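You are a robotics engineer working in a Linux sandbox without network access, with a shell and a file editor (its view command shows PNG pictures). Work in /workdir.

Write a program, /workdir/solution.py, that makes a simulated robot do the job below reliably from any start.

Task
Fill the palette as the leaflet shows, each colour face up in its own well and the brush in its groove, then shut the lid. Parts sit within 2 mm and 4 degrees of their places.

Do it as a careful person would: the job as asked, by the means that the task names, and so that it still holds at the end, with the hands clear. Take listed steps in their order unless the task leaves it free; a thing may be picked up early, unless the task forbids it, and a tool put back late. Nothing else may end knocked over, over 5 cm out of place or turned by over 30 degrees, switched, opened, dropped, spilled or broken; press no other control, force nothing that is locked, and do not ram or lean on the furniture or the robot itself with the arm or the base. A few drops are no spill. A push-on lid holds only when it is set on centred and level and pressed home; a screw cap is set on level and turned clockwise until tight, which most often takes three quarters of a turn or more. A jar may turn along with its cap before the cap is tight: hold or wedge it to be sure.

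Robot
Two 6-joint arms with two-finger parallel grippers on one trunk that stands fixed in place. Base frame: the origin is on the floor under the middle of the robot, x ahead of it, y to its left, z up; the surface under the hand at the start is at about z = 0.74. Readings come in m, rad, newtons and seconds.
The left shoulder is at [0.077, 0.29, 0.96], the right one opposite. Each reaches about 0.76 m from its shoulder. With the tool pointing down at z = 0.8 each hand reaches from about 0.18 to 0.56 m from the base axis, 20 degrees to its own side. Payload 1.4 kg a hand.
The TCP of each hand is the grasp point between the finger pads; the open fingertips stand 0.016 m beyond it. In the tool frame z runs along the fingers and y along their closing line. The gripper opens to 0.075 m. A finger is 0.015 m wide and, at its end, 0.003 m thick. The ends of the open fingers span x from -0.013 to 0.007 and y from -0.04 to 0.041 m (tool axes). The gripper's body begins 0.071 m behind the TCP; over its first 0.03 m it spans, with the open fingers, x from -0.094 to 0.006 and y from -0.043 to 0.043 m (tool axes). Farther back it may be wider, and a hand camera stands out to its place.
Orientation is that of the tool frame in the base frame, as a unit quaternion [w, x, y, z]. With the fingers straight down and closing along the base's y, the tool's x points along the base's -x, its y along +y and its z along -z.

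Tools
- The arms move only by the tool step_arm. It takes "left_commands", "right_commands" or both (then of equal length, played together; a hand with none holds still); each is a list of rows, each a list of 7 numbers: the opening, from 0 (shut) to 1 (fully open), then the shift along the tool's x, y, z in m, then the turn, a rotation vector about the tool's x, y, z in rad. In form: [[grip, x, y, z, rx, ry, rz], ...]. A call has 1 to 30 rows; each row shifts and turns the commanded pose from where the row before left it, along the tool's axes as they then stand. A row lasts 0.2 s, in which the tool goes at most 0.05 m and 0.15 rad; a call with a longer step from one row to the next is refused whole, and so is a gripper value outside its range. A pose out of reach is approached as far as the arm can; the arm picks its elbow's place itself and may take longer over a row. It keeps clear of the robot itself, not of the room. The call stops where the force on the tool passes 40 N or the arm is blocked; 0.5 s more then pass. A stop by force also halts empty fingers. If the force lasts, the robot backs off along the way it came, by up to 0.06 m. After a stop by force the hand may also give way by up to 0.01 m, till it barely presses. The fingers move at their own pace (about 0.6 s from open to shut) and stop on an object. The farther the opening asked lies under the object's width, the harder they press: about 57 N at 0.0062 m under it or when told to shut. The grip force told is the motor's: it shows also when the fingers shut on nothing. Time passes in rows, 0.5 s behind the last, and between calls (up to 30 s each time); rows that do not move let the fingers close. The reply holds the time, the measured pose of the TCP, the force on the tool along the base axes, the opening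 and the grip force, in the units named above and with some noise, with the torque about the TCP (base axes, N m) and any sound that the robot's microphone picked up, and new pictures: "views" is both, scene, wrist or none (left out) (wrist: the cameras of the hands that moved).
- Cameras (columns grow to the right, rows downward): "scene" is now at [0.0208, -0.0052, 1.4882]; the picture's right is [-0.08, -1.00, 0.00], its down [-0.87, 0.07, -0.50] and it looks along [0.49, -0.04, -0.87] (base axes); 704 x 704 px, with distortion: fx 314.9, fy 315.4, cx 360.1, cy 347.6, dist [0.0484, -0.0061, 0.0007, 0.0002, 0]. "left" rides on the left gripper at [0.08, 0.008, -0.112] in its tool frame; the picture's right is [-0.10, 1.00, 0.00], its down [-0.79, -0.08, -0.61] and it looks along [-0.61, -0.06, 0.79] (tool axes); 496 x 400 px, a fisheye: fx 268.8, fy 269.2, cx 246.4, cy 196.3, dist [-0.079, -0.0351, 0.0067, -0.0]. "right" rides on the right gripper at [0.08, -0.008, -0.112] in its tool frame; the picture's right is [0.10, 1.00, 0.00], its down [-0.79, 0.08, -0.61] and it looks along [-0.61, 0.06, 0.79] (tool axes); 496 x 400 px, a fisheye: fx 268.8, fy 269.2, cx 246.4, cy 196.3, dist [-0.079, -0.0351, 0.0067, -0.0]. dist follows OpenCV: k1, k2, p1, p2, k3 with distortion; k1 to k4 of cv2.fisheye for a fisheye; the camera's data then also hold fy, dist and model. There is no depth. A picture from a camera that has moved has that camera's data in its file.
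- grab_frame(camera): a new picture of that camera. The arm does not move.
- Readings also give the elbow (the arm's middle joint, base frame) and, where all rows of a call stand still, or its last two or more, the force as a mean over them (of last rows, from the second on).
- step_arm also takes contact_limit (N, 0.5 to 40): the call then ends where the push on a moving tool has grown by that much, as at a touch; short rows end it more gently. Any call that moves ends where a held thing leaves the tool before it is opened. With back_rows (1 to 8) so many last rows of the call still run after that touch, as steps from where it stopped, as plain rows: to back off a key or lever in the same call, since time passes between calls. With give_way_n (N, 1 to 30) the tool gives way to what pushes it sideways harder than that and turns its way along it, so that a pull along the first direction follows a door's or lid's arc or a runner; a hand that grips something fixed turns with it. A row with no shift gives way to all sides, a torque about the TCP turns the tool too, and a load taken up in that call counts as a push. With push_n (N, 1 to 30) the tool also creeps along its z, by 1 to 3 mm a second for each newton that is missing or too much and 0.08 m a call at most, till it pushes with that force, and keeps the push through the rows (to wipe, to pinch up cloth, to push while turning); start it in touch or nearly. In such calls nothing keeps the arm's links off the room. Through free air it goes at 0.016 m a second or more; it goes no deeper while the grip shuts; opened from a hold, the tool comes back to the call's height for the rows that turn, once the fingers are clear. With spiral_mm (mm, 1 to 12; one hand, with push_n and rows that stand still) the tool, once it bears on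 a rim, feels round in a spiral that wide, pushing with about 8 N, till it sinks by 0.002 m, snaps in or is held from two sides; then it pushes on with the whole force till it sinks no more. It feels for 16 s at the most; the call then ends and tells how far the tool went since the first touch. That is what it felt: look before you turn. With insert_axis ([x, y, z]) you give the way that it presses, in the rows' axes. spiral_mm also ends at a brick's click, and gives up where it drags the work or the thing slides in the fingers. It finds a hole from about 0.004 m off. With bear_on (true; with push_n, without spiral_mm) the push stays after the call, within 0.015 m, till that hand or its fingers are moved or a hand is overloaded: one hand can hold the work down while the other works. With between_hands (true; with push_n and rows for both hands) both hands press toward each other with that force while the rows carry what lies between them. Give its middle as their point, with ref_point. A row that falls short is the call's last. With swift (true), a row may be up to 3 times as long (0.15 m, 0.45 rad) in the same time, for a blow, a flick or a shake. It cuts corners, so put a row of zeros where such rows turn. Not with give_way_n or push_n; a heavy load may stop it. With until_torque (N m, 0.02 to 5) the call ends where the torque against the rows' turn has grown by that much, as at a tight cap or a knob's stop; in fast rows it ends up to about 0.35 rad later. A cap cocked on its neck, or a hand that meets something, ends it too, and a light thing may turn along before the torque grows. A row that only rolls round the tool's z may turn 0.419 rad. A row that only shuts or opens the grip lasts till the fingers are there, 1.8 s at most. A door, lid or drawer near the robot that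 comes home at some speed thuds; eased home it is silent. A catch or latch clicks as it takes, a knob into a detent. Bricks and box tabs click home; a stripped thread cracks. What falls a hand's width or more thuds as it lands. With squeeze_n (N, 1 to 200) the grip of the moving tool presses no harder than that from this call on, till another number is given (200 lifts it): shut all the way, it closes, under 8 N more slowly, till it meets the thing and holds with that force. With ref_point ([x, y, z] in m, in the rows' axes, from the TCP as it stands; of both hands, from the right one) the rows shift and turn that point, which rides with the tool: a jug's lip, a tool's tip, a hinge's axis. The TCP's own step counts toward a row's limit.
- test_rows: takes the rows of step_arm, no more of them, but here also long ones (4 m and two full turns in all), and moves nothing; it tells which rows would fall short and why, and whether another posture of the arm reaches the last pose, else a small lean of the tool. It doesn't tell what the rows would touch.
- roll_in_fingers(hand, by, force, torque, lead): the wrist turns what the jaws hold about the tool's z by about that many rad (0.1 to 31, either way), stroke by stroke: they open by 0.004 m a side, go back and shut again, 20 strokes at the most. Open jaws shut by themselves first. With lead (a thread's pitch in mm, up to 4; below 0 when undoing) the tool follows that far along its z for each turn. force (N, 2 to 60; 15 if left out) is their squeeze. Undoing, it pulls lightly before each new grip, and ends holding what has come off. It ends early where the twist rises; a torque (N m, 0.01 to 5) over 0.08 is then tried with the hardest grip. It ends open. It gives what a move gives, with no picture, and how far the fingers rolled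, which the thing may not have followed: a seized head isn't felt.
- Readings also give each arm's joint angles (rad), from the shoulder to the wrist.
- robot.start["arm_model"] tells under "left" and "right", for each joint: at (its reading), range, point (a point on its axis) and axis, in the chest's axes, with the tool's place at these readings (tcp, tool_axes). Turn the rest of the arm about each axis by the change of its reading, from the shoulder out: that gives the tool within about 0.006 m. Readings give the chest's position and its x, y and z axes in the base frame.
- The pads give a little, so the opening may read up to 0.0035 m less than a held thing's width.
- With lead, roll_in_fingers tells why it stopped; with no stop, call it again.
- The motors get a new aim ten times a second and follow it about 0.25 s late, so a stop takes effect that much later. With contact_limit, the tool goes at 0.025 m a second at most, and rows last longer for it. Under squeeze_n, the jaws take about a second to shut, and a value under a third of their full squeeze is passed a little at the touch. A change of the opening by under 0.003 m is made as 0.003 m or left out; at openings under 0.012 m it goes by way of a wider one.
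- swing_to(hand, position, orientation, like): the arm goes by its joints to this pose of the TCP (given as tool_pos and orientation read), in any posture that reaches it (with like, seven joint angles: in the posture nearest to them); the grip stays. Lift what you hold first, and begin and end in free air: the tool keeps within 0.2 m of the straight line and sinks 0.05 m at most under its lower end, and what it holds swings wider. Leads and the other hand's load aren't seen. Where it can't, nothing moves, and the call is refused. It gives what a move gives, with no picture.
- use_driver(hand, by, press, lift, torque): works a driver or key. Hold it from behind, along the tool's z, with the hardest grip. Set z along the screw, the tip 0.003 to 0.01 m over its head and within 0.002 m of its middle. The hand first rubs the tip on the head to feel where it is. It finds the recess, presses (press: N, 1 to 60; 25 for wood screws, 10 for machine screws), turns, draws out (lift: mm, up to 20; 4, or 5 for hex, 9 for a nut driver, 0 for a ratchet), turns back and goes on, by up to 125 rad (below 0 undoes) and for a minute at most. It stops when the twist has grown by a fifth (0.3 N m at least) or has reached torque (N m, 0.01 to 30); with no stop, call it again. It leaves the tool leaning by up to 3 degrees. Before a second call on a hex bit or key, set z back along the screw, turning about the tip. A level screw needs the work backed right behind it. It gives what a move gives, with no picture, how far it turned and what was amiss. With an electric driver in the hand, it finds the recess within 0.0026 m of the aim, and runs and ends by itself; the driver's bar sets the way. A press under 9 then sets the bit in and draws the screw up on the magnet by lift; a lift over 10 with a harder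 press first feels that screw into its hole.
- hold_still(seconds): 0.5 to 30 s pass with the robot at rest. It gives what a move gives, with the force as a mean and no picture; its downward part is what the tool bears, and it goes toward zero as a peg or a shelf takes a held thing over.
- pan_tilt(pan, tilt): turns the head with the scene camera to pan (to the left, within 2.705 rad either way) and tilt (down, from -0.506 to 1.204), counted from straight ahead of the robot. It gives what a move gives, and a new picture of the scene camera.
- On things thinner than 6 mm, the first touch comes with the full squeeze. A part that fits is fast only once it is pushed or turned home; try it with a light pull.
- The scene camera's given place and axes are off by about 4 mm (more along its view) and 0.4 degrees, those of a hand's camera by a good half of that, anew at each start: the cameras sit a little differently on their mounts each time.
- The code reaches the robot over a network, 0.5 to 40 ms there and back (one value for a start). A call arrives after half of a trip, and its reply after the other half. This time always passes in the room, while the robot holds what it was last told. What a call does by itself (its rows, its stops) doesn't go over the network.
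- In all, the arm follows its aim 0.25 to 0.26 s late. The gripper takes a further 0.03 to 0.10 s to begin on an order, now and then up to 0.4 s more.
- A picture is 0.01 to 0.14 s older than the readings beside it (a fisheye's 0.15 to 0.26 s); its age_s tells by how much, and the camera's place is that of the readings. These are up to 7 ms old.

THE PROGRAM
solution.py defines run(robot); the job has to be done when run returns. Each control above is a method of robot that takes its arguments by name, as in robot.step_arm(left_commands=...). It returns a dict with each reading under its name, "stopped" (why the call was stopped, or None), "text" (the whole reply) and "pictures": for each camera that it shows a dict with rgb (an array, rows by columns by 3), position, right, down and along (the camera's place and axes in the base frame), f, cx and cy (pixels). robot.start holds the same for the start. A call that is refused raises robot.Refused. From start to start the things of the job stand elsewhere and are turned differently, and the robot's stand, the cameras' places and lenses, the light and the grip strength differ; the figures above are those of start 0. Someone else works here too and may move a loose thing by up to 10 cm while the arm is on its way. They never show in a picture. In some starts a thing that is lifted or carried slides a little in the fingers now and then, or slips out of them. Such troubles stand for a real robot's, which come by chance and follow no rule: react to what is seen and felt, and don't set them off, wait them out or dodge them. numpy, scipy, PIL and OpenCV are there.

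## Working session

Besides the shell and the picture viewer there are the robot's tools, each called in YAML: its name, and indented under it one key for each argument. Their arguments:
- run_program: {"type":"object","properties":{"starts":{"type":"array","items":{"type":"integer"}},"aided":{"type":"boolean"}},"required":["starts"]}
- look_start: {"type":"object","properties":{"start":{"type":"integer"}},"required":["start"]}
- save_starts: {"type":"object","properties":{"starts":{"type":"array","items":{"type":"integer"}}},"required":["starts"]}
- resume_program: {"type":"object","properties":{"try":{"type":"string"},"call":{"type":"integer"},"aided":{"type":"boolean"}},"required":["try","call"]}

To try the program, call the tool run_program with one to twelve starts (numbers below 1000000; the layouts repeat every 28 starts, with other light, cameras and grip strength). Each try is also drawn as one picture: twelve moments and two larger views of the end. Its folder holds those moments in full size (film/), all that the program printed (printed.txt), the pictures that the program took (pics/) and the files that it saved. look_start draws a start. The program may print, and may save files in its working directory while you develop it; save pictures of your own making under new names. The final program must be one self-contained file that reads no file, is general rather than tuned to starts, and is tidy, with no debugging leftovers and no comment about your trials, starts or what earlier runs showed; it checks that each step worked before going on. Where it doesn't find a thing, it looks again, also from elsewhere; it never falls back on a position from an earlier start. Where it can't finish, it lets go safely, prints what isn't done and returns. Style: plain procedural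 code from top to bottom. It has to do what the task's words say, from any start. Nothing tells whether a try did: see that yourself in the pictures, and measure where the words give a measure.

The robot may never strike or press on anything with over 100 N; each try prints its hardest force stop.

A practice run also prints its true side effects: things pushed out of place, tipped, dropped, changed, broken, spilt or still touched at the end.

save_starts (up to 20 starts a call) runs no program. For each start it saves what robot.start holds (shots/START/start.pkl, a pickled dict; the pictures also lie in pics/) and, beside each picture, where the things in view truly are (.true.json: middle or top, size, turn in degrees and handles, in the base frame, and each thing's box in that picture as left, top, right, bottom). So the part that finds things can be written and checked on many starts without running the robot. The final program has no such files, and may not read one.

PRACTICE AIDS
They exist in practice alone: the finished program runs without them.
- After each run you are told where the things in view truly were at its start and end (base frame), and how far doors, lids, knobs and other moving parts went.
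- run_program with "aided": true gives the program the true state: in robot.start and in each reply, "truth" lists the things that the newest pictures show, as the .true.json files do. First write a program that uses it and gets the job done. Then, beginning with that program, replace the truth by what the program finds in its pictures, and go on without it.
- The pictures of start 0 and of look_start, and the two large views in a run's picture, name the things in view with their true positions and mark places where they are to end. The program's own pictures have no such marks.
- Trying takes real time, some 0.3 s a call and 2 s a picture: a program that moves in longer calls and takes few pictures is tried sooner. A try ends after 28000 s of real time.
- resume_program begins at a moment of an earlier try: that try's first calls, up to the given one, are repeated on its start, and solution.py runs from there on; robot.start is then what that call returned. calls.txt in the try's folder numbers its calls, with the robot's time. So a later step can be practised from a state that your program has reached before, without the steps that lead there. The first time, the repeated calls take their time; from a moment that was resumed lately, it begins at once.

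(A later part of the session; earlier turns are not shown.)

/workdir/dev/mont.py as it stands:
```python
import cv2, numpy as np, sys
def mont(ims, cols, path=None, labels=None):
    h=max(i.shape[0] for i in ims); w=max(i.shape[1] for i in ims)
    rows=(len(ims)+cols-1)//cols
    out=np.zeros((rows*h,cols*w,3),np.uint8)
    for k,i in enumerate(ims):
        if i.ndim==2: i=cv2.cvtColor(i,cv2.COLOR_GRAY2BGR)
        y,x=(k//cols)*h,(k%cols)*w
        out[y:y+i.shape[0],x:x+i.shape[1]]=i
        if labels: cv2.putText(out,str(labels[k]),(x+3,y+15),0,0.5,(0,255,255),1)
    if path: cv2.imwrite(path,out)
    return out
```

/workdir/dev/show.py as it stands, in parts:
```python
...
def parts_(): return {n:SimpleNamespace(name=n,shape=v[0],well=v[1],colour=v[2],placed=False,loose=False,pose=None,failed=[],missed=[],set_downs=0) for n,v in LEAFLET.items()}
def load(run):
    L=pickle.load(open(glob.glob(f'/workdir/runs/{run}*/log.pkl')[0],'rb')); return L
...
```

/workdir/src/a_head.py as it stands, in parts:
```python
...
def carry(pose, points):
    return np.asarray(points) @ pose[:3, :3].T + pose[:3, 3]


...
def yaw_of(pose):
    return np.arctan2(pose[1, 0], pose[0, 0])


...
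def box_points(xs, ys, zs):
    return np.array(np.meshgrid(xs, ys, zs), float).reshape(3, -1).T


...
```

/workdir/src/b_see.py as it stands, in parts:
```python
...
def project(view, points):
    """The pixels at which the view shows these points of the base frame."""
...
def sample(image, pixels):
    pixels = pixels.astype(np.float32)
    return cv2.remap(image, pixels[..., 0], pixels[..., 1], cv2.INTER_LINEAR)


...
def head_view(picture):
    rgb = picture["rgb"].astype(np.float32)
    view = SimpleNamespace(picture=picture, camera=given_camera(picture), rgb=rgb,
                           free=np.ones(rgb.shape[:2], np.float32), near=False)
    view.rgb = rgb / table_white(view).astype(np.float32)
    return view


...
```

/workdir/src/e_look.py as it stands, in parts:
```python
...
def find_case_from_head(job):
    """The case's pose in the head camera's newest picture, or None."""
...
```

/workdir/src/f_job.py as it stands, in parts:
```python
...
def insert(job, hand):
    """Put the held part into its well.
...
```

run_program:
  starts: [248,249,250,251,252,253,254,255,256,257,258,259]

```text
start 248: the program ran to its end; ended at 1360 s after 1035 calls; force stops 0; side effects: none; picture: runs/046_start248/film.png
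truly, at the start (base frame, m): palette case middle [0.454, 0.056, 0.745], turned -13.0 degrees; round colour pan middle [0.438, 0.402, 0.748], turned -100.0 degrees; round colour pan middle [0.482, -0.189, 0.748], turned -80.0 degrees; round colour pan middle [0.493, 0.323, 0.748], turned -100.0 degrees; round colour pan middle [0.414, 0.268, 0.748], turned -100.0 degrees; round colour pan middle [0.426, 0.335, 0.748], turned -100.0 degrees; round colour pan middle [0.505, 0.39, 0.748], turned -100.0 degrees; round colour pan middle [0.46, -0.132, 0.748], turned 103.0 degrees; round colour pan middle [0.481, 0.256, 0.748], turned -100.0 degrees; oblong powder pan middle [0.432, -0.302, 0.748], turned -80.0 degrees; oblong powder pan middle [0.497, -0.276, 0.748], turned -80.0 degrees; double-ended brush middle [0.409, -0.176, 0.756], turned -80.0 degrees; palette lid middle [0.475, 0.145, 0.81], turned to 108.7 degrees (shut 0.0, open 108.0); pressed pan tray middle [0.46, 0.329, 0.745], turned -100.0 degrees; pan and brush tray middle [0.452, -0.213, 0.748], turned -80.0 degrees; face cloth middle [0.496, 0.566, 0.758], its own corners [[0.594, 0.654, 0.756], [0.405, 0.655, 0.747], [0.396, 0.503, 0.747], [0.594, 0.476, 0.751]], 39% lying open
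truly, at the end (base frame, m): palette case middle [0.456, 0.056, 0.745], turned -13.0 degrees; round colour pan middle [0.374, 0.11, 0.75], turned 170.0 degrees; round colour pan middle [0.414, 0.101, 0.75], turned -1.0 degrees; round colour pan middle [0.453, 0.092, 0.75], turned 112.0 degrees; round colour pan middle [0.492, 0.084, 0.75], turned 146.0 degrees; round colour pan middle [0.365, 0.07, 0.75], turned -159.0 degrees; round colour pan middle [0.404, 0.062, 0.75], turned -155.0 degrees; round colour pan middle [0.444, 0.053, 0.75], turned 90.0 degrees; round colour pan middle [0.483, 0.044, 0.75], turned -125.0 degrees; oblong powder pan middle [0.544, 0.071, 0.75], turned 167.0 degrees; oblong powder pan middle [0.535, 0.033, 0.75], turned -13.0 degrees; double-ended brush middle [0.448, 0.015, 0.751], turned 167.0 degrees; pressed pan tray middle [0.46, 0.329, 0.745], turned -100.0 degrees; face cloth middle [0.496, 0.566, 0.758], its own corners [[0.594, 0.654, 0.756], [0.405, 0.655, 0.747], [0.396, 0.503, 0.747], [0.594, 0.476, 0.751]], 39% lying open; face cloth tray middle [0.495, 0.565, 0.76], turned -90.0 degrees; pan and brush tray middle [0.452, -0.213, 0.748], turned -80.0 degrees
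truly, parts that move: palette lid turns from 0 (shut) to 108 (open) degrees: 108.7 at the start, -0 to 110 on the way, -0 at the end

start 249: the program ran to its end; ended at 934 s after 804 calls; force stops 0; side effects: none; picture: runs/046_start249/film.png
truly, at the start (base frame, m): palette case middle [0.536, -0.03, 0.745], turned -60.0 degrees; round colour pan middle [0.436, 0.298, 0.748], turned -90.0 degrees; round colour pan middle [0.49, -0.297, 0.748], turned -93.0 degrees; round colour pan middle [0.504, 0.23, 0.748], turned -90.0 degrees; round colour pan middle [0.436, 0.162, 0.748], turned -90.0 degrees; round colour pan middle [0.436, 0.23, 0.748], turned -90.0 degrees; round colour pan middle [0.504, 0.298, 0.748], turned -90.0 degrees; round colour pan middle [0.493, -0.23, 0.748], turned -93.0 degrees; round colour pan middle [0.504, 0.162, 0.748], turned -90.0 degrees; oblong powder pan middle [0.416, -0.397, 0.748], turned -93.0 degrees; oblong powder pan middle [0.486, -0.385, 0.748], turned -93.0 degrees; double-ended brush middle [0.421, -0.269, 0.756], turned -93.0 degrees; pressed pan tray middle [0.47, 0.23, 0.745], turned -90.0 degrees; palette lid middle [0.615, 0.016, 0.81], turned to 108.7 degrees (shut 0.0, open 108.0); pan and brush tray middle [0.455, -0.314, 0.748], turned -93.0 degrees; face cloth middle [0.496, 0.466, 0.758], its own corners [[0.594, 0.554, 0.756], [0.405, 0.555, 0.747], [0.396, 0.403, 0.747], [0.594, 0.376, 0.751]], 39% lying open
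truly, at the end (base frame, m): palette case middle [0.536, -0.03, 0.745], turned -60.0 degrees; round colour pan middle [0.52, 0.067, 0.75], turned -58.0 degrees; round colour pan middle [0.54, 0.032, 0.75], turned -67.0 degrees; round colour pan middle [0.562, -0.003, 0.75], turned -92.0 degrees; round colour pan middle [0.582, -0.038, 0.75], turned -93.0 degrees; round colour pan middle [0.486, 0.046, 0.75], turned -139.0 degrees; round colour pan middle [0.506, 0.011, 0.75], turned -127.0 degrees; round colour pan middle [0.526, -0.023, 0.75], turned -95.0 degrees; round colour pan middle [0.547, -0.058, 0.75], turned -152.0 degrees; oblong powder pan middle [0.608, -0.084, 0.75], turned -60.0 degrees; oblong powder pan middle [0.573, -0.104, 0.75], turned -59.0 degrees; double-ended brush middle [0.5, -0.049, 0.751], turned 120.0 degrees; face cloth middle [0.496, 0.466, 0.758], its own corners [[0.594, 0.554, 0.756], [0.405, 0.555, 0.747], [0.396, 0.403, 0.747], [0.594, 0.376, 0.751]], 39% lying open; face cloth tray middle [0.495, 0.465, 0.76], turned -90.0 degrees; pan and brush tray middle [0.455, -0.314, 0.748], turned -93.0 degrees; pressed pan tray middle [0.47, 0.23, 0.745], turned -90.0 degrees
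truly, parts that move: palette lid turns from 0 (shut) to 108 (open) degrees: 108.7 at the start, -0 to 109.3 on the way, -0 at the end

start 250: the program ran to its end; ended at 1113 s after 945 calls; force stops 0; side effects: none; picture: runs/046_start250/film.png
truly, at the start (base frame, m): palette case middle [0.543, -0.121, 0.745], turned -104.0 degrees; round colour pan middle [0.489, 0.209, 0.748], turned -97.0 degrees; round colour pan middle [0.53, -0.395, 0.748], turned -83.0 degrees; round colour pan middle [0.548, 0.132, 0.748], turned -97.0 degrees; round colour pan middle [0.472, 0.074, 0.748], turned -97.0 degrees; round colour pan middle [0.48, 0.141, 0.748], turned -97.0 degrees; round colour pan middle [0.556, 0.2, 0.748], turned -97.0 degrees; round colour pan middle [0.522, -0.329, 0.748], turned -83.0 degrees; round colour pan middle [0.539, 0.065, 0.748], turned -97.0 degrees; oblong powder pan middle [0.475, -0.506, 0.748], turned -83.0 degrees; oblong powder pan middle [0.541, -0.482, 0.748], turned -83.0 degrees; double-ended brush middle [0.457, -0.379, 0.756], turned -83.0 degrees; face cloth middle [0.546, 0.366, 0.758], its own corners [[0.644, 0.454, 0.756], [0.455, 0.455, 0.747], [0.446, 0.303, 0.747], [0.644, 0.276, 0.751]], 39% lying open; face cloth tray middle [0.545, 0.365, 0.76], turned -90.0 degrees; pan and brush tray middle [0.499, -0.417, 0.748], turned -83.0 degrees; palette lid middle [0.632, -0.142, 0.81], turned to 108.4 degrees (shut 0.0, open 108.0)
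truly, at the end (base frame, m): palette case middle [0.543, -0.121, 0.745], turned -104.0 degrees; round colour pan middle [0.599, -0.041, 0.75], turned -62.0 degrees; round colour pan middle [0.589, -0.08, 0.75], turned -97.0 degrees; round colour pan middle [0.58, -0.119, 0.75], turned -92.0 degrees; round colour pan middle [0.571, -0.157, 0.75], turned -133.0 degrees; round colour pan middle [0.56, -0.031, 0.75], turned -72.0 degrees; round colour pan middle [0.551, -0.071, 0.75], turned -161.0 degrees; round colour pan middle [0.541, -0.109, 0.75], turned 65.0 degrees; round colour pan middle [0.532, -0.148, 0.75], turned 48.0 degrees; oblong powder pan middle [0.558, -0.21, 0.75], turned -104.0 degrees; oblong powder pan middle [0.52, -0.201, 0.75], turned 76.0 degrees; double-ended brush middle [0.503, -0.11, 0.751], turned 76.0 degrees; pan and brush tray middle [0.499, -0.417, 0.748], turned -83.0 degrees; face cloth middle [0.546, 0.366, 0.758], its own corners [[0.644, 0.454, 0.756], [0.455, 0.455, 0.747], [0.446, 0.303, 0.747], [0.644, 0.276, 0.751]], 39% lying open; face cloth tray middle [0.545, 0.365, 0.76], turned -90.0 degrees
truly, parts that move: palette lid turns from 0 (shut) to 108 (open) degrees: 108.4 at the start, -0 to 108.9 on the way, -0 at the end

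start 251: the program ran to its end; ended at 879 s after 727 calls; force stops 0; side effects: none; picture: runs/046_start251/film.png
truly, at the start (base frame, m): palette case middle [0.412, 0.043, 0.745], turned -15.0 degrees; round colour pan middle [0.421, 0.408, 0.748], turned -87.0 degrees; round colour pan middle [0.48, -0.184, 0.748], turned -84.0 degrees; round colour pan middle [0.492, 0.343, 0.748], turned -87.0 degrees; round colour pan middle [0.427, 0.272, 0.748], turned -87.0 degrees; round colour pan middle [0.424, 0.34, 0.748], turned -87.0 degrees; round colour pan middle [0.489, 0.411, 0.748], turned -87.0 degrees; round colour pan middle [0.446, -0.119, 0.748], turned -67.0 degrees; round colour pan middle [0.495, 0.275, 0.748], turned -87.0 degrees; oblong powder pan middle [0.423, -0.294, 0.748], turned -84.0 degrees; oblong powder pan middle [0.49, -0.271, 0.748], turned -84.0 degrees; double-ended brush middle [0.408, -0.167, 0.756], turned -84.0 degrees; palette lid middle [0.436, 0.131, 0.81], turned to 108.7 degrees (shut 0.0, open 108.0); pressed pan tray middle [0.458, 0.342, 0.745], turned -87.0 degrees; pan and brush tray middle [0.448, -0.205, 0.748], turned -84.0 degrees; face cloth middle [0.496, 0.566, 0.758], its own corners [[0.594, 0.654, 0.756], [0.405, 0.655, 0.747], [0.396, 0.503, 0.747], [0.594, 0.476, 0.751]], 39% lying open
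truly, at the end (base frame, m): palette case middle [0.415, 0.042, 0.745], turned -14.0 degrees; round colour pan middle [0.335, 0.098, 0.75], turned -140.0 degrees; round colour pan middle [0.374, 0.089, 0.75], turned -5.0 degrees; round colour pan middle [0.413, 0.079, 0.75], turned 121.0 degrees; round colour pan middle [0.452, 0.07, 0.75], turned 132.0 degrees; round colour pan middle [0.325, 0.059, 0.75], turned -146.0 degrees; round colour pan middle [0.364, 0.049, 0.75], turned -104.0 degrees; round colour pan middle [0.403, 0.04, 0.75], turned -77.0 degrees; round colour pan middle [0.442, 0.031, 0.75], turned 0.0 degrees; oblong powder pan middle [0.503, 0.056, 0.75], turned -14.0 degrees; oblong powder pan middle [0.494, 0.017, 0.75], turned -15.0 degrees; double-ended brush middle [0.406, 0.002, 0.751], turned 166.0 degrees; pressed pan tray middle [0.458, 0.342, 0.745], turned -87.0 degrees; face cloth middle [0.496, 0.566, 0.758], its own corners [[0.594, 0.654, 0.756], [0.405, 0.655, 0.747], [0.396, 0.503, 0.747], [0.594, 0.476, 0.751]], 39% lying open; face cloth tray middle [0.495, 0.565, 0.76], turned -90.0 degrees; pan and brush tray middle [0.448, -0.205, 0.748], turned -84.0 degrees
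truly, parts that move: palette lid turns from 0 (shut) to 108 (open) degrees: 108.7 at the start, -0 to 109.3 on the way, -0 at the end

start 252: the program ran to its end; ended at 974 s after 798 calls; force stops 0; side effects: none; picture: runs/046_start252/film.png
truly, at the start (base frame, m): palette case middle [0.453, -0.021, 0.745], turned -41.0 degrees; round colour pan middle [0.416, 0.305, 0.748], turned -92.0 degrees; round colour pan middle [0.482, -0.284, 0.748], turned -84.0 degrees; round colour pan middle [0.482, 0.235, 0.748], turned -92.0 degrees; round colour pan middle [0.412, 0.169, 0.748], turned -92.0 degrees; round colour pan middle [0.414, 0.237, 0.748], turned -92.0 degrees; round colour pan middle [0.484, 0.303, 0.748], turned -92.0 degrees; round colour pan middle [0.475, -0.217, 0.748], turned -84.0 degrees; round colour pan middle [0.48, 0.167, 0.748], turned -92.0 degrees; oblong powder pan middle [0.424, -0.393, 0.748], turned -84.0 degrees; oblong powder pan middle [0.491, -0.371, 0.748], turned -84.0 degrees; double-ended brush middle [0.41, -0.266, 0.756], turned -84.0 degrees; pressed pan tray middle [0.448, 0.236, 0.745], turned -92.0 degrees; palette lid middle [0.513, 0.048, 0.81], turned to 108.7 degrees (shut 0.0, open 108.0); pan and brush tray middle [0.45, -0.305, 0.748], turned -84.0 degrees; face cloth middle [0.496, 0.466, 0.758], its own corners [[0.594, 0.554, 0.756], [0.405, 0.555, 0.747], [0.396, 0.403, 0.747], [0.594, 0.376, 0.751]], 39% lying open
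truly, at the end (base frame, m): palette case middle [0.454, -0.021, 0.745], turned -41.0 degrees; round colour pan middle [0.409, 0.066, 0.75], turned -132.0 degrees; round colour pan middle [0.439, 0.039, 0.75], turned -39.0 degrees; round colour pan middle [0.468, 0.013, 0.75], turned 105.0 degrees; round colour pan middle [0.5, -0.015, 0.75], turned 105.0 degrees; round colour pan middle [0.383, 0.035, 0.75], turned -136.0 degrees; round colour pan middle [0.413, 0.009, 0.75], turned 157.0 degrees; round colour pan middle [0.442, -0.018, 0.75], turned -124.0 degrees; round colour pan middle [0.472, -0.044, 0.75], turned -136.0 degrees; oblong powder pan middle [0.539, -0.05, 0.75], turned -42.0 degrees; oblong powder pan middle [0.513, -0.079, 0.75], turned -41.0 degrees; double-ended brush middle [0.428, -0.053, 0.751], turned 139.0 degrees; face cloth middle [0.496, 0.466, 0.758], its own corners [[0.594, 0.554, 0.756], [0.405, 0.555, 0.747], [0.396, 0.403, 0.747], [0.594, 0.376, 0.751]], 39% lying open; face cloth tray middle [0.495, 0.465, 0.76], turned -90.0 degrees; pan and brush tray middle [0.45, -0.305, 0.748], turned -84.0 degrees; pressed pan tray middle [0.448, 0.236, 0.745], turned -92.0 degrees
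truly, parts that move: palette lid turns from 0 (shut) to 108 (open) degrees: 108.7 at the start, -0 to 109.5 on the way, -0 at the end

start 253: the program ran to its end; ended at 861 s after 708 calls; force stops 0; side effects: none; picture: runs/046_start253/film.png
truly, at the start (base frame, m): palette case middle [0.466, -0.015, 0.745], turned -85.0 degrees; round colour pan middle [0.418, 0.297, 0.748], turned -88.0 degrees; round colour pan middle [0.497, -0.292, 0.748], turned -90.0 degrees; round colour pan middle [0.488, 0.231, 0.748], turned -88.0 degrees; round colour pan middle [0.423, 0.161, 0.748], turned -88.0 degrees; round colour pan middle [0.42, 0.229, 0.748], turned -88.0 degrees; round colour pan middle [0.486, 0.299, 0.748], turned -88.0 degrees; round colour pan middle [0.497, -0.225, 0.748], turned -90.0 degrees; round colour pan middle [0.491, 0.163, 0.748], turned -88.0 degrees; oblong powder pan middle [0.428, -0.395, 0.748], turned -90.0 degrees; oblong powder pan middle [0.497, -0.38, 0.748], turned -90.0 degrees; double-ended brush middle [0.427, -0.267, 0.756], turned -90.0 degrees; pressed pan tray middle [0.454, 0.23, 0.745], turned -88.0 degrees; palette lid middle [0.557, -0.007, 0.81], turned to 108.4 degrees (shut 0.0, open 108.0); pan and brush tray middle [0.463, -0.31, 0.748], turned -90.0 degrees
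truly, at the end (base frame, m): palette case middle [0.466, -0.016, 0.745], turned -85.0 degrees; round colour pan middle [0.493, 0.077, 0.75], turned 165.0 degrees; round colour pan middle [0.497, 0.037, 0.75], turned -76.0 degrees; round colour pan middle [0.5, -0.002, 0.75], turned -73.0 degrees; round colour pan middle [0.504, -0.043, 0.75], turned -118.0 degrees; round colour pan middle [0.453, 0.074, 0.75], turned 161.0 degrees; round colour pan middle [0.457, 0.034, 0.75], turned -155.0 degrees; round colour pan middle [0.46, -0.005, 0.75], turned -73.0 degrees; round colour pan middle [0.464, -0.045, 0.75], turned 179.0 degrees; oblong powder pan middle [0.508, -0.096, 0.75], turned -85.0 degrees; oblong powder pan middle [0.469, -0.1, 0.75], turned 95.0 degrees; double-ended brush middle [0.424, -0.021, 0.751], turned -85.0 degrees; face cloth middle [0.496, 0.466, 0.758], its own corners [[0.594, 0.554, 0.756], [0.405, 0.555, 0.747], [0.396, 0.403, 0.747], [0.594, 0.376, 0.751]], 39% lying open; face cloth tray middle [0.495, 0.465, 0.76], turned -90.0 degrees; pan and brush tray middle [0.463, -0.31, 0.748], turned -90.0 degrees; pressed pan tray middle [0.454, 0.23, 0.745], turned -88.0 degrees
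truly, parts that move: palette lid turns from 0 (shut) to 108 (open) degrees: 108.4 at the start, -0 to 108.7 on the way, -0 at the end

start 254: the program ran to its end; ended at 999 s after 762 calls; force stops 0; side effects: none; picture: runs/046_start254/film.png
truly, at the start (base frame, m): palette case middle [0.478, 0.01, 0.745], turned -3.0 degrees; round colour pan middle [0.459, 0.268, 0.748], turned -83.0 degrees; round colour pan middle [0.546, -0.293, 0.748], turned -98.0 degrees; round colour pan middle [0.535, 0.21, 0.748], turned -83.0 degrees; round colour pan middle [0.476, 0.134, 0.748], turned -83.0 degrees; round colour pan middle [0.467, 0.201, 0.748], turned -83.0 degrees; round colour pan middle [0.526, 0.277, 0.748], turned -83.0 degrees; round colour pan middle [0.569, -0.229, 0.748], turned 58.0 degrees; round colour pan middle [0.543, 0.142, 0.748], turned -83.0 degrees; oblong powder pan middle [0.464, -0.386, 0.748], turned -98.0 degrees; oblong powder pan middle [0.534, -0.38, 0.748], turned -98.0 degrees; double-ended brush middle [0.48, -0.259, 0.756], turned -98.0 degrees; pan and brush tray middle [0.51, -0.306, 0.748], turned -98.0 degrees; face cloth middle [0.546, 0.466, 0.758], its own corners [[0.644, 0.554, 0.756], [0.455, 0.555, 0.747], [0.446, 0.403, 0.747], [0.644, 0.376, 0.751]], 39% lying open; face cloth tray middle [0.545, 0.465, 0.76], turned -90.0 degrees; pressed pan tray middle [0.501, 0.205, 0.745], turned -83.0 degrees
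truly, at the end (base frame, m): palette case middle [0.389, 0.0, 0.745], turned -13.0 degrees; round colour pan middle [0.308, 0.055, 0.75], turned -136.0 degrees; round colour pan middle [0.347, 0.046, 0.75], turned -21.0 degrees; round colour pan middle [0.386, 0.037, 0.75], turned 79.0 degrees; round colour pan middle [0.426, 0.027, 0.75], turned 105.0 degrees; round colour pan middle [0.3, 0.015, 0.75], turned -91.0 degrees; round colour pan middle [0.338, 0.007, 0.75], turned 157.0 degrees; round colour pan middle [0.377, -0.003, 0.75], turned 24.0 degrees; round colour pan middle [0.416, -0.012, 0.75], turned -57.0 degrees; oblong powder pan middle [0.477, 0.014, 0.75], turned -13.0 degrees; oblong powder pan middle [0.469, -0.024, 0.75], turned 167.0 degrees; double-ended brush middle [0.379, -0.041, 0.751], turned 168.0 degrees; face cloth middle [0.546, 0.466, 0.758], its own corners [[0.644, 0.554, 0.756], [0.455, 0.555, 0.747], [0.446, 0.403, 0.747], [0.644, 0.376, 0.751]], 39% lying open; face cloth tray middle [0.545, 0.465, 0.76], turned -90.0 degrees; pan and brush tray middle [0.51, -0.306, 0.748], turned -98.0 degrees; pressed pan tray middle [0.501, 0.205, 0.745], turned -83.0 degrees
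truly, parts that move: palette lid turns from 0 (shut) to 108 (open) degrees: 108.7 at the start, -0 to 110 on the way, -0 at the end

start 255: the program ran to its end; ended at 1155 s after 932 calls; force stops 0; side effects: none; picture: runs/046_start255/film.png
truly, at the start (base frame, m): palette case middle [0.489, 0.101, 0.745], turned 22.0 degrees; round colour pan middle [0.469, 0.44, 0.748], turned -88.0 degrees; round colour pan middle [0.547, -0.138, 0.748], turned -86.0 degrees; round colour pan middle [0.539, 0.374, 0.748], turned -88.0 degrees; round colour pan middle [0.474, 0.304, 0.748], turned -88.0 degrees; round colour pan middle [0.471, 0.372, 0.748], turned -88.0 degrees; round colour pan middle [0.537, 0.442, 0.748], turned -88.0 degrees; round colour pan middle [0.542, -0.071, 0.748], turned -86.0 degrees; round colour pan middle [0.541, 0.306, 0.748], turned -88.0 degrees; oblong powder pan middle [0.485, -0.245, 0.748], turned -86.0 degrees; oblong powder pan middle [0.553, -0.225, 0.748], turned -86.0 degrees; double-ended brush middle [0.475, -0.118, 0.756], turned -86.0 degrees; palette lid middle [0.454, 0.185, 0.81], turned to 108.7 degrees (shut 0.0, open 108.0); pressed pan tray middle [0.505, 0.373, 0.745], turned -88.0 degrees; face cloth middle [0.546, 0.616, 0.758], its own corners [[0.644, 0.704, 0.756], [0.455, 0.705, 0.747], [0.446, 0.553, 0.747], [0.644, 0.526, 0.751]], 39% lying open; face cloth tray middle [0.545, 0.615, 0.76], turned -90.0 degrees
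truly, at the end (base frame, m): palette case middle [0.49, 0.102, 0.745], turned 22.0 degrees; round colour pan middle [0.393, 0.101, 0.75], turned -174.0 degrees; round colour pan middle [0.43, 0.115, 0.75], turned -117.0 degrees; round colour pan middle [0.468, 0.13, 0.75], turned 103.0 degrees; round colour pan middle [0.505, 0.145, 0.75], turned -95.0 degrees; round colour pan middle [0.408, 0.063, 0.75], turned -108.0 degrees; round colour pan middle [0.444, 0.079, 0.75], turned 11.0 degrees; round colour pan middle [0.482, 0.093, 0.75], turned -174.0 degrees; round colour pan middle [0.519, 0.108, 0.75], turned -92.0 degrees; oblong powder pan middle [0.554, 0.165, 0.75], turned 22.0 degrees; oblong powder pan middle [0.569, 0.128, 0.75], turned -158.0 degrees; double-ended brush middle [0.507, 0.063, 0.751], turned 21.0 degrees; pressed pan tray middle [0.505, 0.373, 0.745], turned -88.0 degrees; face cloth middle [0.546, 0.616, 0.758], its own corners [[0.644, 0.704, 0.756], [0.455, 0.705, 0.747], [0.446, 0.553, 0.747], [0.644, 0.526, 0.751]], 39% lying open; face cloth tray middle [0.545, 0.615, 0.76], turned -90.0 degrees; pan and brush tray middle [0.514, -0.158, 0.748], turned -86.0 degrees
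truly, parts that move: palette lid turns from 0 (shut) to 108 (open) degrees: 108.7 at the start, -0 to 109.5 on the way, -0 at the end

start 256: the program ran to its end; ended at 1298 s after 986 calls; force stops 0; side effects: none; picture: runs/046_start256/film.png
truly, at the start (base frame, m): palette case middle [0.549, -0.081, 0.745], turned -82.0 degrees; round colour pan middle [0.471, 0.254, 0.748], turned -86.0 degrees; round colour pan middle [0.554, -0.337, 0.748], turned -90.0 degrees; round colour pan middle [0.543, 0.19, 0.748], turned -86.0 degrees; round colour pan middle [0.48, 0.118, 0.748], turned -86.0 degrees; round colour pan middle [0.476, 0.186, 0.748], turned -86.0 degrees; round colour pan middle [0.539, 0.258, 0.748], turned -86.0 degrees; round colour pan middle [0.558, -0.254, 0.748], turned -109.0 degrees; round colour pan middle [0.548, 0.123, 0.748], turned -86.0 degrees; oblong powder pan middle [0.485, -0.44, 0.748], turned -90.0 degrees; oblong powder pan middle [0.554, -0.425, 0.748], turned -90.0 degrees; double-ended brush middle [0.484, -0.312, 0.756], turned -90.0 degrees; pan and brush tray middle [0.52, -0.355, 0.748], turned -90.0 degrees; face cloth middle [0.546, 0.416, 0.758], its own corners [[0.644, 0.504, 0.756], [0.455, 0.505, 0.747], [0.446, 0.353, 0.747], [0.644, 0.326, 0.751]], 39% lying open; face cloth tray middle [0.545, 0.415, 0.76], turned -90.0 degrees
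truly, at the end (base frame, m): palette case middle [0.507, -0.087, 0.745], turned -82.0 degrees; round colour pan middle [0.531, 0.008, 0.75], turned -71.0 degrees; round colour pan middle [0.535, -0.032, 0.75], turned -78.0 degrees; round colour pan middle [0.54, -0.072, 0.75], turned -75.0 degrees; round colour pan middle [0.546, -0.11, 0.75], turned -116.0 degrees; round colour pan middle [0.49, 0.003, 0.75], turned -158.0 degrees; round colour pan middle [0.495, -0.037, 0.75], turned -141.0 degrees; round colour pan middle [0.502, -0.076, 0.75], turned 115.0 degrees; round colour pan middle [0.507, -0.116, 0.75], turned -85.0 degrees; oblong powder pan middle [0.553, -0.164, 0.75], turned -82.0 degrees; oblong powder pan middle [0.514, -0.169, 0.75], turned -82.0 degrees; double-ended brush middle [0.465, -0.094, 0.751], turned 98.0 degrees; pan and brush tray middle [0.519, -0.355, 0.748], turned -90.0 degrees; face cloth middle [0.546, 0.416, 0.758], its own corners [[0.644, 0.504, 0.756], [0.455, 0.505, 0.747], [0.446, 0.353, 0.747], [0.644, 0.326, 0.751]], 39% lying open; face cloth tray middle [0.545, 0.415, 0.76], turned -90.0 degrees; pressed pan tray middle [0.51, 0.188, 0.745], turned -86.0 degrees
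truly, parts that move: palette lid turns from 0 (shut) to 108 (open) degrees: 108.7 at the start, -0 to 110 on the way, -0 at the end

start 257: the program ran to its end; ended at 1071 s after 902 calls; force stops 0; side effects: none; picture: runs/046_start257/film.png
truly, at the start (base frame, m): palette case middle [0.416, -0.126, 0.745], turned -142.0 degrees; round colour pan middle [0.44, 0.206, 0.748], turned -93.0 degrees; round colour pan middle [0.506, -0.397, 0.748], turned -90.0 degrees; round colour pan middle [0.505, 0.135, 0.748], turned -93.0 degrees; round colour pan middle [0.433, 0.07, 0.748], turned -93.0 degrees; round colour pan middle [0.437, 0.138, 0.748], turned -93.0 degrees; round colour pan middle [0.508, 0.203, 0.748], turned -93.0 degrees; round colour pan middle [0.506, -0.33, 0.748], turned -90.0 degrees; round colour pan middle [0.501, 0.067, 0.748], turned -93.0 degrees; oblong powder pan middle [0.437, -0.5, 0.748], turned -90.0 degrees; oblong powder pan middle [0.506, -0.485, 0.748], turned -90.0 degrees; double-ended brush middle [0.436, -0.372, 0.756], turned -90.0 degrees; palette lid middle [0.472, -0.198, 0.81], turned to 108.7 degrees (shut 0.0, open 108.0); face cloth middle [0.496, 0.366, 0.758], its own corners [[0.594, 0.454, 0.756], [0.405, 0.455, 0.747], [0.396, 0.303, 0.747], [0.594, 0.276, 0.751]], 39% lying open; face cloth tray middle [0.495, 0.365, 0.76], turned -90.0 degrees; pan and brush tray middle [0.472, -0.415, 0.748], turned -90.0 degrees
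truly, at the end (base frame, m): palette case middle [0.416, -0.126, 0.745], turned -142.0 degrees; round colour pan middle [0.509, -0.098, 0.75], turned -109.0 degrees; round colour pan middle [0.478, -0.123, 0.75], turned 117.0 degrees; round colour pan middle [0.446, -0.147, 0.75], turned -146.0 degrees; round colour pan middle [0.415, -0.171, 0.75], turned -143.0 degrees; round colour pan middle [0.484, -0.066, 0.75], turned -38.0 degrees; round colour pan middle [0.453, -0.091, 0.75], turned 168.0 degrees; round colour pan middle [0.422, -0.115, 0.75], turned -61.0 degrees; round colour pan middle [0.39, -0.14, 0.75], turned -73.0 degrees; oblong powder pan middle [0.372, -0.205, 0.75], turned -142.0 degrees; oblong powder pan middle [0.348, -0.174, 0.75], turned 38.0 degrees; double-ended brush middle [0.392, -0.092, 0.751], turned -142.0 degrees; pan and brush tray middle [0.472, -0.415, 0.748], turned -90.0 degrees; face cloth middle [0.496, 0.366, 0.758], its own corners [[0.594, 0.454, 0.756], [0.405, 0.455, 0.747], [0.396, 0.303, 0.747], [0.594, 0.276, 0.751]], 39% lying open; face cloth tray middle [0.495, 0.365, 0.76], turned -90.0 degrees; palette lid middle [0.415, -0.124, 0.759], turned to -0.0 degrees (shut 0.0, open 108.0)
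truly, parts that move: palette lid turns from 0 (shut) to 108 (open) degrees: 108.7 at the start, 0 to 109.2 on the way, -0 at the end

start 258: the program ran to its end; ended at 944 s after 781 calls; force stops 0; side effects: none; picture: runs/046_start258/film.png
truly, at the start (base frame, m): palette case middle [0.451, 0.071, 0.745], turned -78.0 degrees; round colour pan middle [0.417, 0.387, 0.748], turned -89.0 degrees; round colour pan middle [0.494, -0.195, 0.748], turned -86.0 degrees; round colour pan middle [0.486, 0.32, 0.748], turned -89.0 degrees; round colour pan middle [0.419, 0.251, 0.748], turned -89.0 degrees; round colour pan middle [0.418, 0.319, 0.748], turned -89.0 degrees; round colour pan middle [0.485, 0.388, 0.748], turned -89.0 degrees; round colour pan middle [0.49, -0.128, 0.748], turned -86.0 degrees; round colour pan middle [0.487, 0.252, 0.748], turned -89.0 degrees; oblong powder pan middle [0.432, -0.302, 0.748], turned -86.0 degrees; oblong powder pan middle [0.5, -0.282, 0.748], turned -86.0 degrees; double-ended brush middle [0.423, -0.174, 0.756], turned -86.0 degrees; pressed pan tray middle [0.452, 0.319, 0.745], turned -89.0 degrees; palette lid middle [0.54, 0.09, 0.81], turned to 108.7 degrees (shut 0.0, open 108.0); pan and brush tray middle [0.461, -0.215, 0.748], turned -86.0 degrees; face cloth middle [0.496, 0.566, 0.758], its own corners [[0.594, 0.654, 0.756], [0.405, 0.655, 0.747], [0.396, 0.503, 0.747], [0.594, 0.476, 0.751]], 39% lying open
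truly, at the end (base frame, m): palette case middle [0.451, 0.071, 0.745], turned -78.0 degrees; round colour pan middle [0.466, 0.167, 0.75], turned 173.0 degrees; round colour pan middle [0.475, 0.129, 0.75], turned -97.0 degrees; round colour pan middle [0.483, 0.088, 0.75], turned -89.0 degrees; round colour pan middle [0.491, 0.05, 0.75], turned -83.0 degrees; round colour pan middle [0.427, 0.16, 0.75], turned 158.0 degrees; round colour pan middle [0.436, 0.12, 0.75], turned 125.0 degrees; round colour pan middle [0.444, 0.08, 0.75], turned -171.0 degrees; round colour pan middle [0.452, 0.041, 0.75], turned 90.0 degrees; oblong powder pan middle [0.503, -0.003, 0.75], turned -78.0 degrees; oblong powder pan middle [0.464, -0.011, 0.75], turned -78.0 degrees; double-ended brush middle [0.41, 0.064, 0.751], turned -79.0 degrees; pressed pan tray middle [0.452, 0.319, 0.745], turned -89.0 degrees; face cloth middle [0.496, 0.566, 0.758], its own corners [[0.594, 0.654, 0.756], [0.405, 0.655, 0.747], [0.396, 0.503, 0.747], [0.594, 0.476, 0.751]], 39% lying open; face cloth tray middle [0.495, 0.565, 0.76], turned -90.0 degrees; pan and brush tray middle [0.461, -0.215, 0.748], turned -86.0 degrees
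truly, parts that move: palette lid turns from 0 (shut) to 108 (open) degrees: 108.7 at the start, -0 to 109.6 on the way, -0 at the end

start 259: the program ran to its end; ended at 866 s after 714 calls; force stops 0; side effects: none; picture: runs/046_start259/film.png
truly, at the start (base frame, m): palette case middle [0.482, -0.014, 0.745], turned -85.0 degrees; round colour pan middle [0.418, 0.309, 0.748], turned -86.0 degrees; round colour pan middle [0.492, -0.306, 0.748], turned -85.0 degrees; round colour pan middle [0.491, 0.246, 0.748], turned -86.0 degrees; round colour pan middle [0.428, 0.173, 0.748], turned -86.0 degrees; round colour pan middle [0.423, 0.241, 0.748], turned -86.0 degrees; round colour pan middle [0.486, 0.314, 0.748], turned -86.0 degrees; round colour pan middle [0.45, -0.228, 0.748], turned 96.0 degrees; round colour pan middle [0.496, 0.178, 0.748], turned -86.0 degrees; oblong powder pan middle [0.433, -0.415, 0.748], turned -85.0 degrees; oblong powder pan middle [0.5, -0.393, 0.748], turned -85.0 degrees; double-ended brush middle [0.42, -0.287, 0.756], turned -85.0 degrees; pressed pan tray middle [0.457, 0.244, 0.745], turned -86.0 degrees; palette lid middle [0.572, -0.006, 0.81], turned to 108.4 degrees (shut 0.0, open 108.0); pan and brush tray middle [0.46, -0.327, 0.748], turned -85.0 degrees; face cloth middle [0.496, 0.466, 0.758], its own corners [[0.594, 0.554, 0.756], [0.405, 0.555, 0.747], [0.396, 0.403, 0.747], [0.594, 0.376, 0.751]], 39% lying open
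truly, at the end (base frame, m): palette case middle [0.481, -0.014, 0.745], turned -85.0 degrees; round colour pan middle [0.508, 0.079, 0.75], turned 138.0 degrees; round colour pan middle [0.512, 0.039, 0.75], turned -76.0 degrees; round colour pan middle [0.515, 0.0, 0.75], turned -80.0 degrees; round colour pan middle [0.518, -0.04, 0.75], turned -88.0 degrees; round colour pan middle [0.468, 0.076, 0.75], turned 152.0 degrees; round colour pan middle [0.471, 0.037, 0.75], turned 110.0 degrees; round colour pan middle [0.474, -0.003, 0.75], turned -96.0 degrees; round colour pan middle [0.478, -0.043, 0.75], turned -142.0 degrees; oblong powder pan middle [0.522, -0.093, 0.75], turned -85.0 degrees; oblong powder pan middle [0.483, -0.097, 0.75], turned 95.0 degrees; double-ended brush middle [0.439, -0.019, 0.751], turned -86.0 degrees; face cloth middle [0.496, 0.466, 0.758], its own corners [[0.594, 0.554, 0.756], [0.405, 0.555, 0.747], [0.396, 0.403, 0.747], [0.594, 0.376, 0.751]], 39% lying open; face cloth tray middle [0.495, 0.465, 0.76], turned -90.0 degrees; pan and brush tray middle [0.459, -0.327, 0.748], turned -84.0 degrees; pressed pan tray middle [0.457, 0.243, 0.745], turned -86.0 degrees
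truly, parts that move: palette lid turns from 0 (shut) to 108 (open) degrees: 108.4 at the start, -0 to 109.2 on the way, -0 at the end
```

```bash
cd /workdir; ls runs/046_start254 runs/046_start254/film; for d in runs/046_start*; do echo $d $(wc -c < $d/printed.txt) thud=$(grep -ci thud $d/calls.txt); done; head -5 runs/046_start254/calls.txt | cut -c1-250; cat dev/t_calls.py
```

```text
runs/046_start254:
calls.txt
film
film.png
pics
printed.txt
solution.py

runs/046_start254/film:
00_0s.png
01_65s.png
02_104s.png
03_162s.png
04_228s.png
05_344s.png
06_439s.png
07_601s.png
08_693s.png
09_828s.png
10_929s.png
11_999s.png
runs/046_start248 0 thud=0
runs/046_start249 0 thud=0
runs/046_start250 0 thud=0
runs/046_start251 0 thud=0
runs/046_start252 0 thud=0
runs/046_start253 0 thud=0
runs/046_start254 0 thud=0
runs/046_start255 0 thud=0
runs/046_start256 0 thud=0
runs/046_start257 0 thud=0
runs/046_start258 0 thud=0
runs/046_start259 0 thud=0
1 1.8 s step_arm
2 2.5 s swing_to
3 4.3 s step_arm
4 5.0 s swing_to
5 6.2 s pan_tilt
import sys; sys.path.insert(0,'/workdir/dev')
from show import *
import re
L=load(sys.argv[1]); a,b=int(sys.argv[2]),int(sys.argv[3]); on=False
H={'left':SimpleNamespace(shoulder=np.array([0.06,0.3,0.96])),'right':SimpleNamespace(shoulder=np.array([0.06,-0.3,0.96]))}
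for e in L:
    if e['kind']=='view':
        on = a<=e['n']<b
        if on: print('view',e['n'])
    if on and e['kind']=='call':
        h=H[e['hand']]; j=re.search(e['hand']+r'_joint angles: (.*)',e['text']); 
        print((carry(e['read'],TIP)*1000).round(1),'cmd-read',((carry(e['cmd'],TIP)-carry(e['read'],TIP))*1000).round(1),np.degrees(Rotation.from_matrix(e['cmd'][:3,:3]@e['read'][:3,:3].T).as_rotvec()).round(1),'F',e['F'].round(),'spare %.0f'%(1000*spare_reach(h,e['cmd'][None])[0]),j.group(1) if j else '')
```

View /workdir/runs/046_start254/film.png

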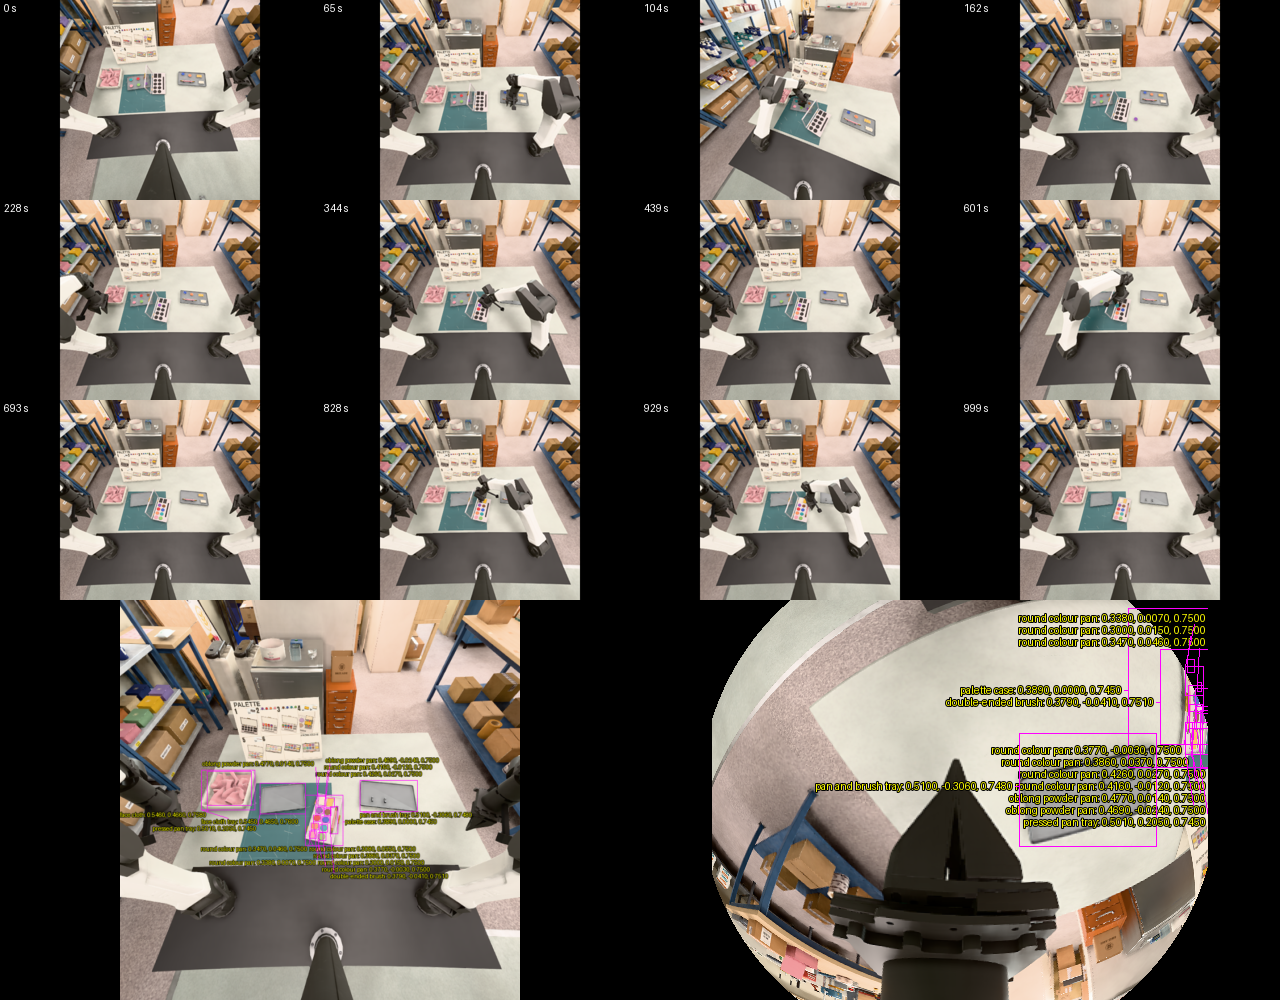

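```bash
cd /workdir; ls runs/046_start254/pics | head -30; ls runs/046_start254/pics | wc -l; ls runs/046_start254/pics | tail -5;  ls runs/046_start254/film/; python -c "
import cv2;print(cv2.imread('/workdir/runs/046_start254/film/11_999s.png').shape)"; cat runs/046_start254/pics/$(ls runs/046_start254/pics | grep scene.json | head -2| tail -1)
```

```text
000_left.json
000_left.png
000_right.json
000_right.png
000_scene.json
000_scene.png
006_scene.json
006_scene.png
007_left.json
007_left.png
009_left.json
009_left.png
010_left.json
010_left.png
014_right.json
014_right.png
016_right.json
016_right.png
017_right.json
017_right.png
021_scene.json
021_scene.png
022_right.json
022_right.png
024_right.json
024_right.png
025_right.json
025_right.png
026_right.json
026_right.png
386
785_scene.png
787_scene.json
787_scene.png
790_left.json
790_left.png
00_0s.png
01_65s.png
02_104s.png
03_162s.png
04_228s.png
05_344s.png
06_439s.png
07_601s.png
08_693s.png
09_828s.png
10_929s.png
11_999s.png
(400, 640, 3)
{"position": [0.0243, 0.0001, 1.4917], "right": [0.0003, -1.0, 0.0], "down": [-0.8416, -0.0003, -0.5401], "along": [0.5401, 0.0002, -0.8416], "f": 314.4, "cx": 360.1, "cy": 347.6, "fy": 314.9, "dist": [0.0484, -0.0061, 0.0007, 0.0002, 0], "model": "radial", "age_s": 0.033}
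```

```bash
cd /workdir; cat > dev/t_trace.py <<'EOF'
import sys; sys.path.insert(0,'/workdir/dev')
from show import *
import show; show.say=lambda *a:None
def pic(f):
    p=json.load(open(f[:-4]+'.json')); p['rgb']=cv2.imread(f)[...,::-1].copy(); return p
if __name__=='__main__':
    run=sys.argv[1]
    job=SimpleNamespace(parts=list(parts_().values()),case=None,case_score=0)
    for f in sorted(glob.glob(f'/workdir/runs/{run}/pics/*_scene.png'))[:int(sys.argv[2])]:
        job.scene=head_view(pic(f)); p=find_case_from_head(job)
        print(f[-13:],None if p is None else (p[:2,3].round(3),np.degrees(yaw_of(p)).round()))
EOF
python dev/t_trace.py 046_start254 9; sed -n 15,130p runs/046_start254/calls.txt | awk '{printf "%s:%s:%s ",$1,$2,substr($4,1,2)}'; ls runs/046_start254/pics | grep png | head -40 | tr '\n' ' '
```

```text
000_scene.png (array([0.483, 0.01 ]), np.float64(-2.0))
006_scene.png (array([0.482, 0.009]), np.float64(-2.0))
021_scene.png (array([0.482, 0.009]), np.float64(-2.0))
033_scene.png (array([ 0.391, -0.002]), np.float64(-13.0))
034_scene.png (array([ 0.391, -0.002]), np.float64(-13.0))
035_scene.png (array([ 0.391, -0.003]), np.float64(-13.0))
088_scene.png (array([ 0.391, -0.002]), np.float64(-13.0))
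152_scene.png (array([ 0.392, -0.003]), np.float64(-13.0))
219_scene.png (array([ 0.391, -0.003]), np.float64(-13.0))
15:37.5:sw 16:38.5:pa 17:64.6:st 18:66.5:st 19:68.2:st 20:70.0:st 21:71.7:st 22:72.8:st 23:76.4:st 24:77.2:sw 25:78.2:pa 26:95.8:pa 27:97.4:pa 28:104.4:st 29:105.8:st 30:107.0:st 31:107.8:st 32:108.5:st 33:109.3:st 34:110.0:st 35:111.0:st 36:112.6:st 37:113.5:st 38:114.5:st 39:115.4:st 40:116.4:st 41:117.2:st 42:117.9:st 43:118.7:st 44:119.4:st 45:120.2:st 46:120.9:st 47:121.7:st 48:122.4:st 49:123.2:st 50:123.9:st 51:124.7:st 52:125.6:st 53:126.4:st 54:128.8:st 55:129.8:st 56:130.9:st 57:139.1:st 58:141.0:st 59:142.0:st 60:142.9:st 61:143.9:st 62:144.8:st 63:145.8:st 64:146.7:st 65:147.5:st 66:148.8:st 67:150.0:st 68:151.5:st 69:158.3:st 70:159.8:st 71:160.5:sw 72:161.8:pa 73:167.3:st 74:168.5:st 75:169.3:st 76:170.0:st 77:170.8:st 78:171.5:st 79:172.5:st 80:174.1:st 81:175.0:st 82:176.0:st 83:176.8:st 84:177.5:st 85:178.3:st 86:179.0:st 87:179.8:st 88:180.5:st 89:181.3:st 90:182.0:st 91:182.8:st 92:183.5:st 93:184.3:st 94:185.2:st 95:186.0:st 96:188.4:st 97:189.4:st 98:190.5:st 99:193.7:st 100:195.9:st 101:198.2:st 102:200.4:st 103:201.6:st 104:202.3:st 105:203.1:st 106:203.8:st 107:204.6:st 108:205.3:st 109:206.3:st 110:207.2:st 111:208.1:st 112:209.0:st 113:209.7:st 114:210.5:st 115:211.2:st 116:212.9:st 117:213.7:st 118:214.4:st 119:215.2:st 120:215.9:st 121:216.8:st 122:217.5:st 123:218.3:st 124:219.0:st 125:219.9:st 126:221.5:st 127:228.4:st 128:229.9:st 129:230.7:sw 130:231.7:pa 000_left.png 000_right.png 000_scene.png 006_scene.png 007_left.png 009_left.png 010_left.png 014_right.png 016_right.png 017_right.png 021_scene.png 022_right.png 024_right.png 025_right.png 026_right.png 033_scene.png 034_scene.png 035_scene.png 038_left.png 045_left.png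 050_left.png 064_left.png 066_left.png 083_left.png 088_scene.png 089_left.png 096_left.png 099_left.png 112_left.png 114_left.png 118_left.png 119_left.png 120_left.png 121_left.png 129_left.png 131_left.png 147_left.png 152_scene.png 153_left.png 159_left.png 
```

```bash
cd /workdir; cat > dev/t_end.py <<'EOF'
import sys; sys.path.insert(0,'/workdir/dev')
from t_trace import *
R='/workdir/runs/046_start254/pics/'
ns=['022','024','025','026']
mont([cv2.imread(R+n+'_right.png') for n in ns],4,'/workdir/view/b.png',ns)
for n in ns: print(n,json.load(open(R+n+'_right.json'))['position'])
ims=[];labs=[]
for d in sorted(glob.glob(f'/workdir/runs/{sys.argv[1]}_start*')):
    fs=sorted(glob.glob(d+'/pics/*_scene.png'),key=lambda f:int(f.split('/')[-1].split('_')[0]))
    parts=list(parts_().values())
    for p in parts: p.placed=True
    job=SimpleNamespace(parts=parts,case=None,case_score=0,scene=head_view(pic(fs[-2])))
    pose=find_case_from_head(job)
    g=box_points(np.arange(-0.125,0.125,0.0007),np.arange(0.07,-0.07,-0.0007),[0.002])
    px=project(job.scene,carry(pose,g)).reshape(200,-1,2)
    ims.append(np.ascontiguousarray(sample(job.scene.picture['rgb'],px)[...,::-1])); labs.append(d[-3:])
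mont(ims,4,'/workdir/view/a.png',labs)
EOF
python dev/t_end.py 046
```

```text
022 [0.2843, -0.1957, 0.971]
024 [0.3083, -0.1476, 0.9503]
025 [0.3338, -0.0951, 0.9319]
026 [0.3579, -0.046, 0.9136]Traceback (most recent call last):
  File "/workdir/dev/t_end.py", line 15, in <module>
    px=project(job.scene,carry(pose,g)).reshape(200,-1,2)
ValueError: cannot reshape array of size 143916 into shape (200,newaxis,2)
```

```bash
cd /workdir; sed -i 's/np.arange(0.07,-0.07,-0.0007)/np.linspace(0.07,-0.07,200)/' dev/t_end.py; python dev/t_end.py 046 >/dev/null
```

```text
(no output)
```

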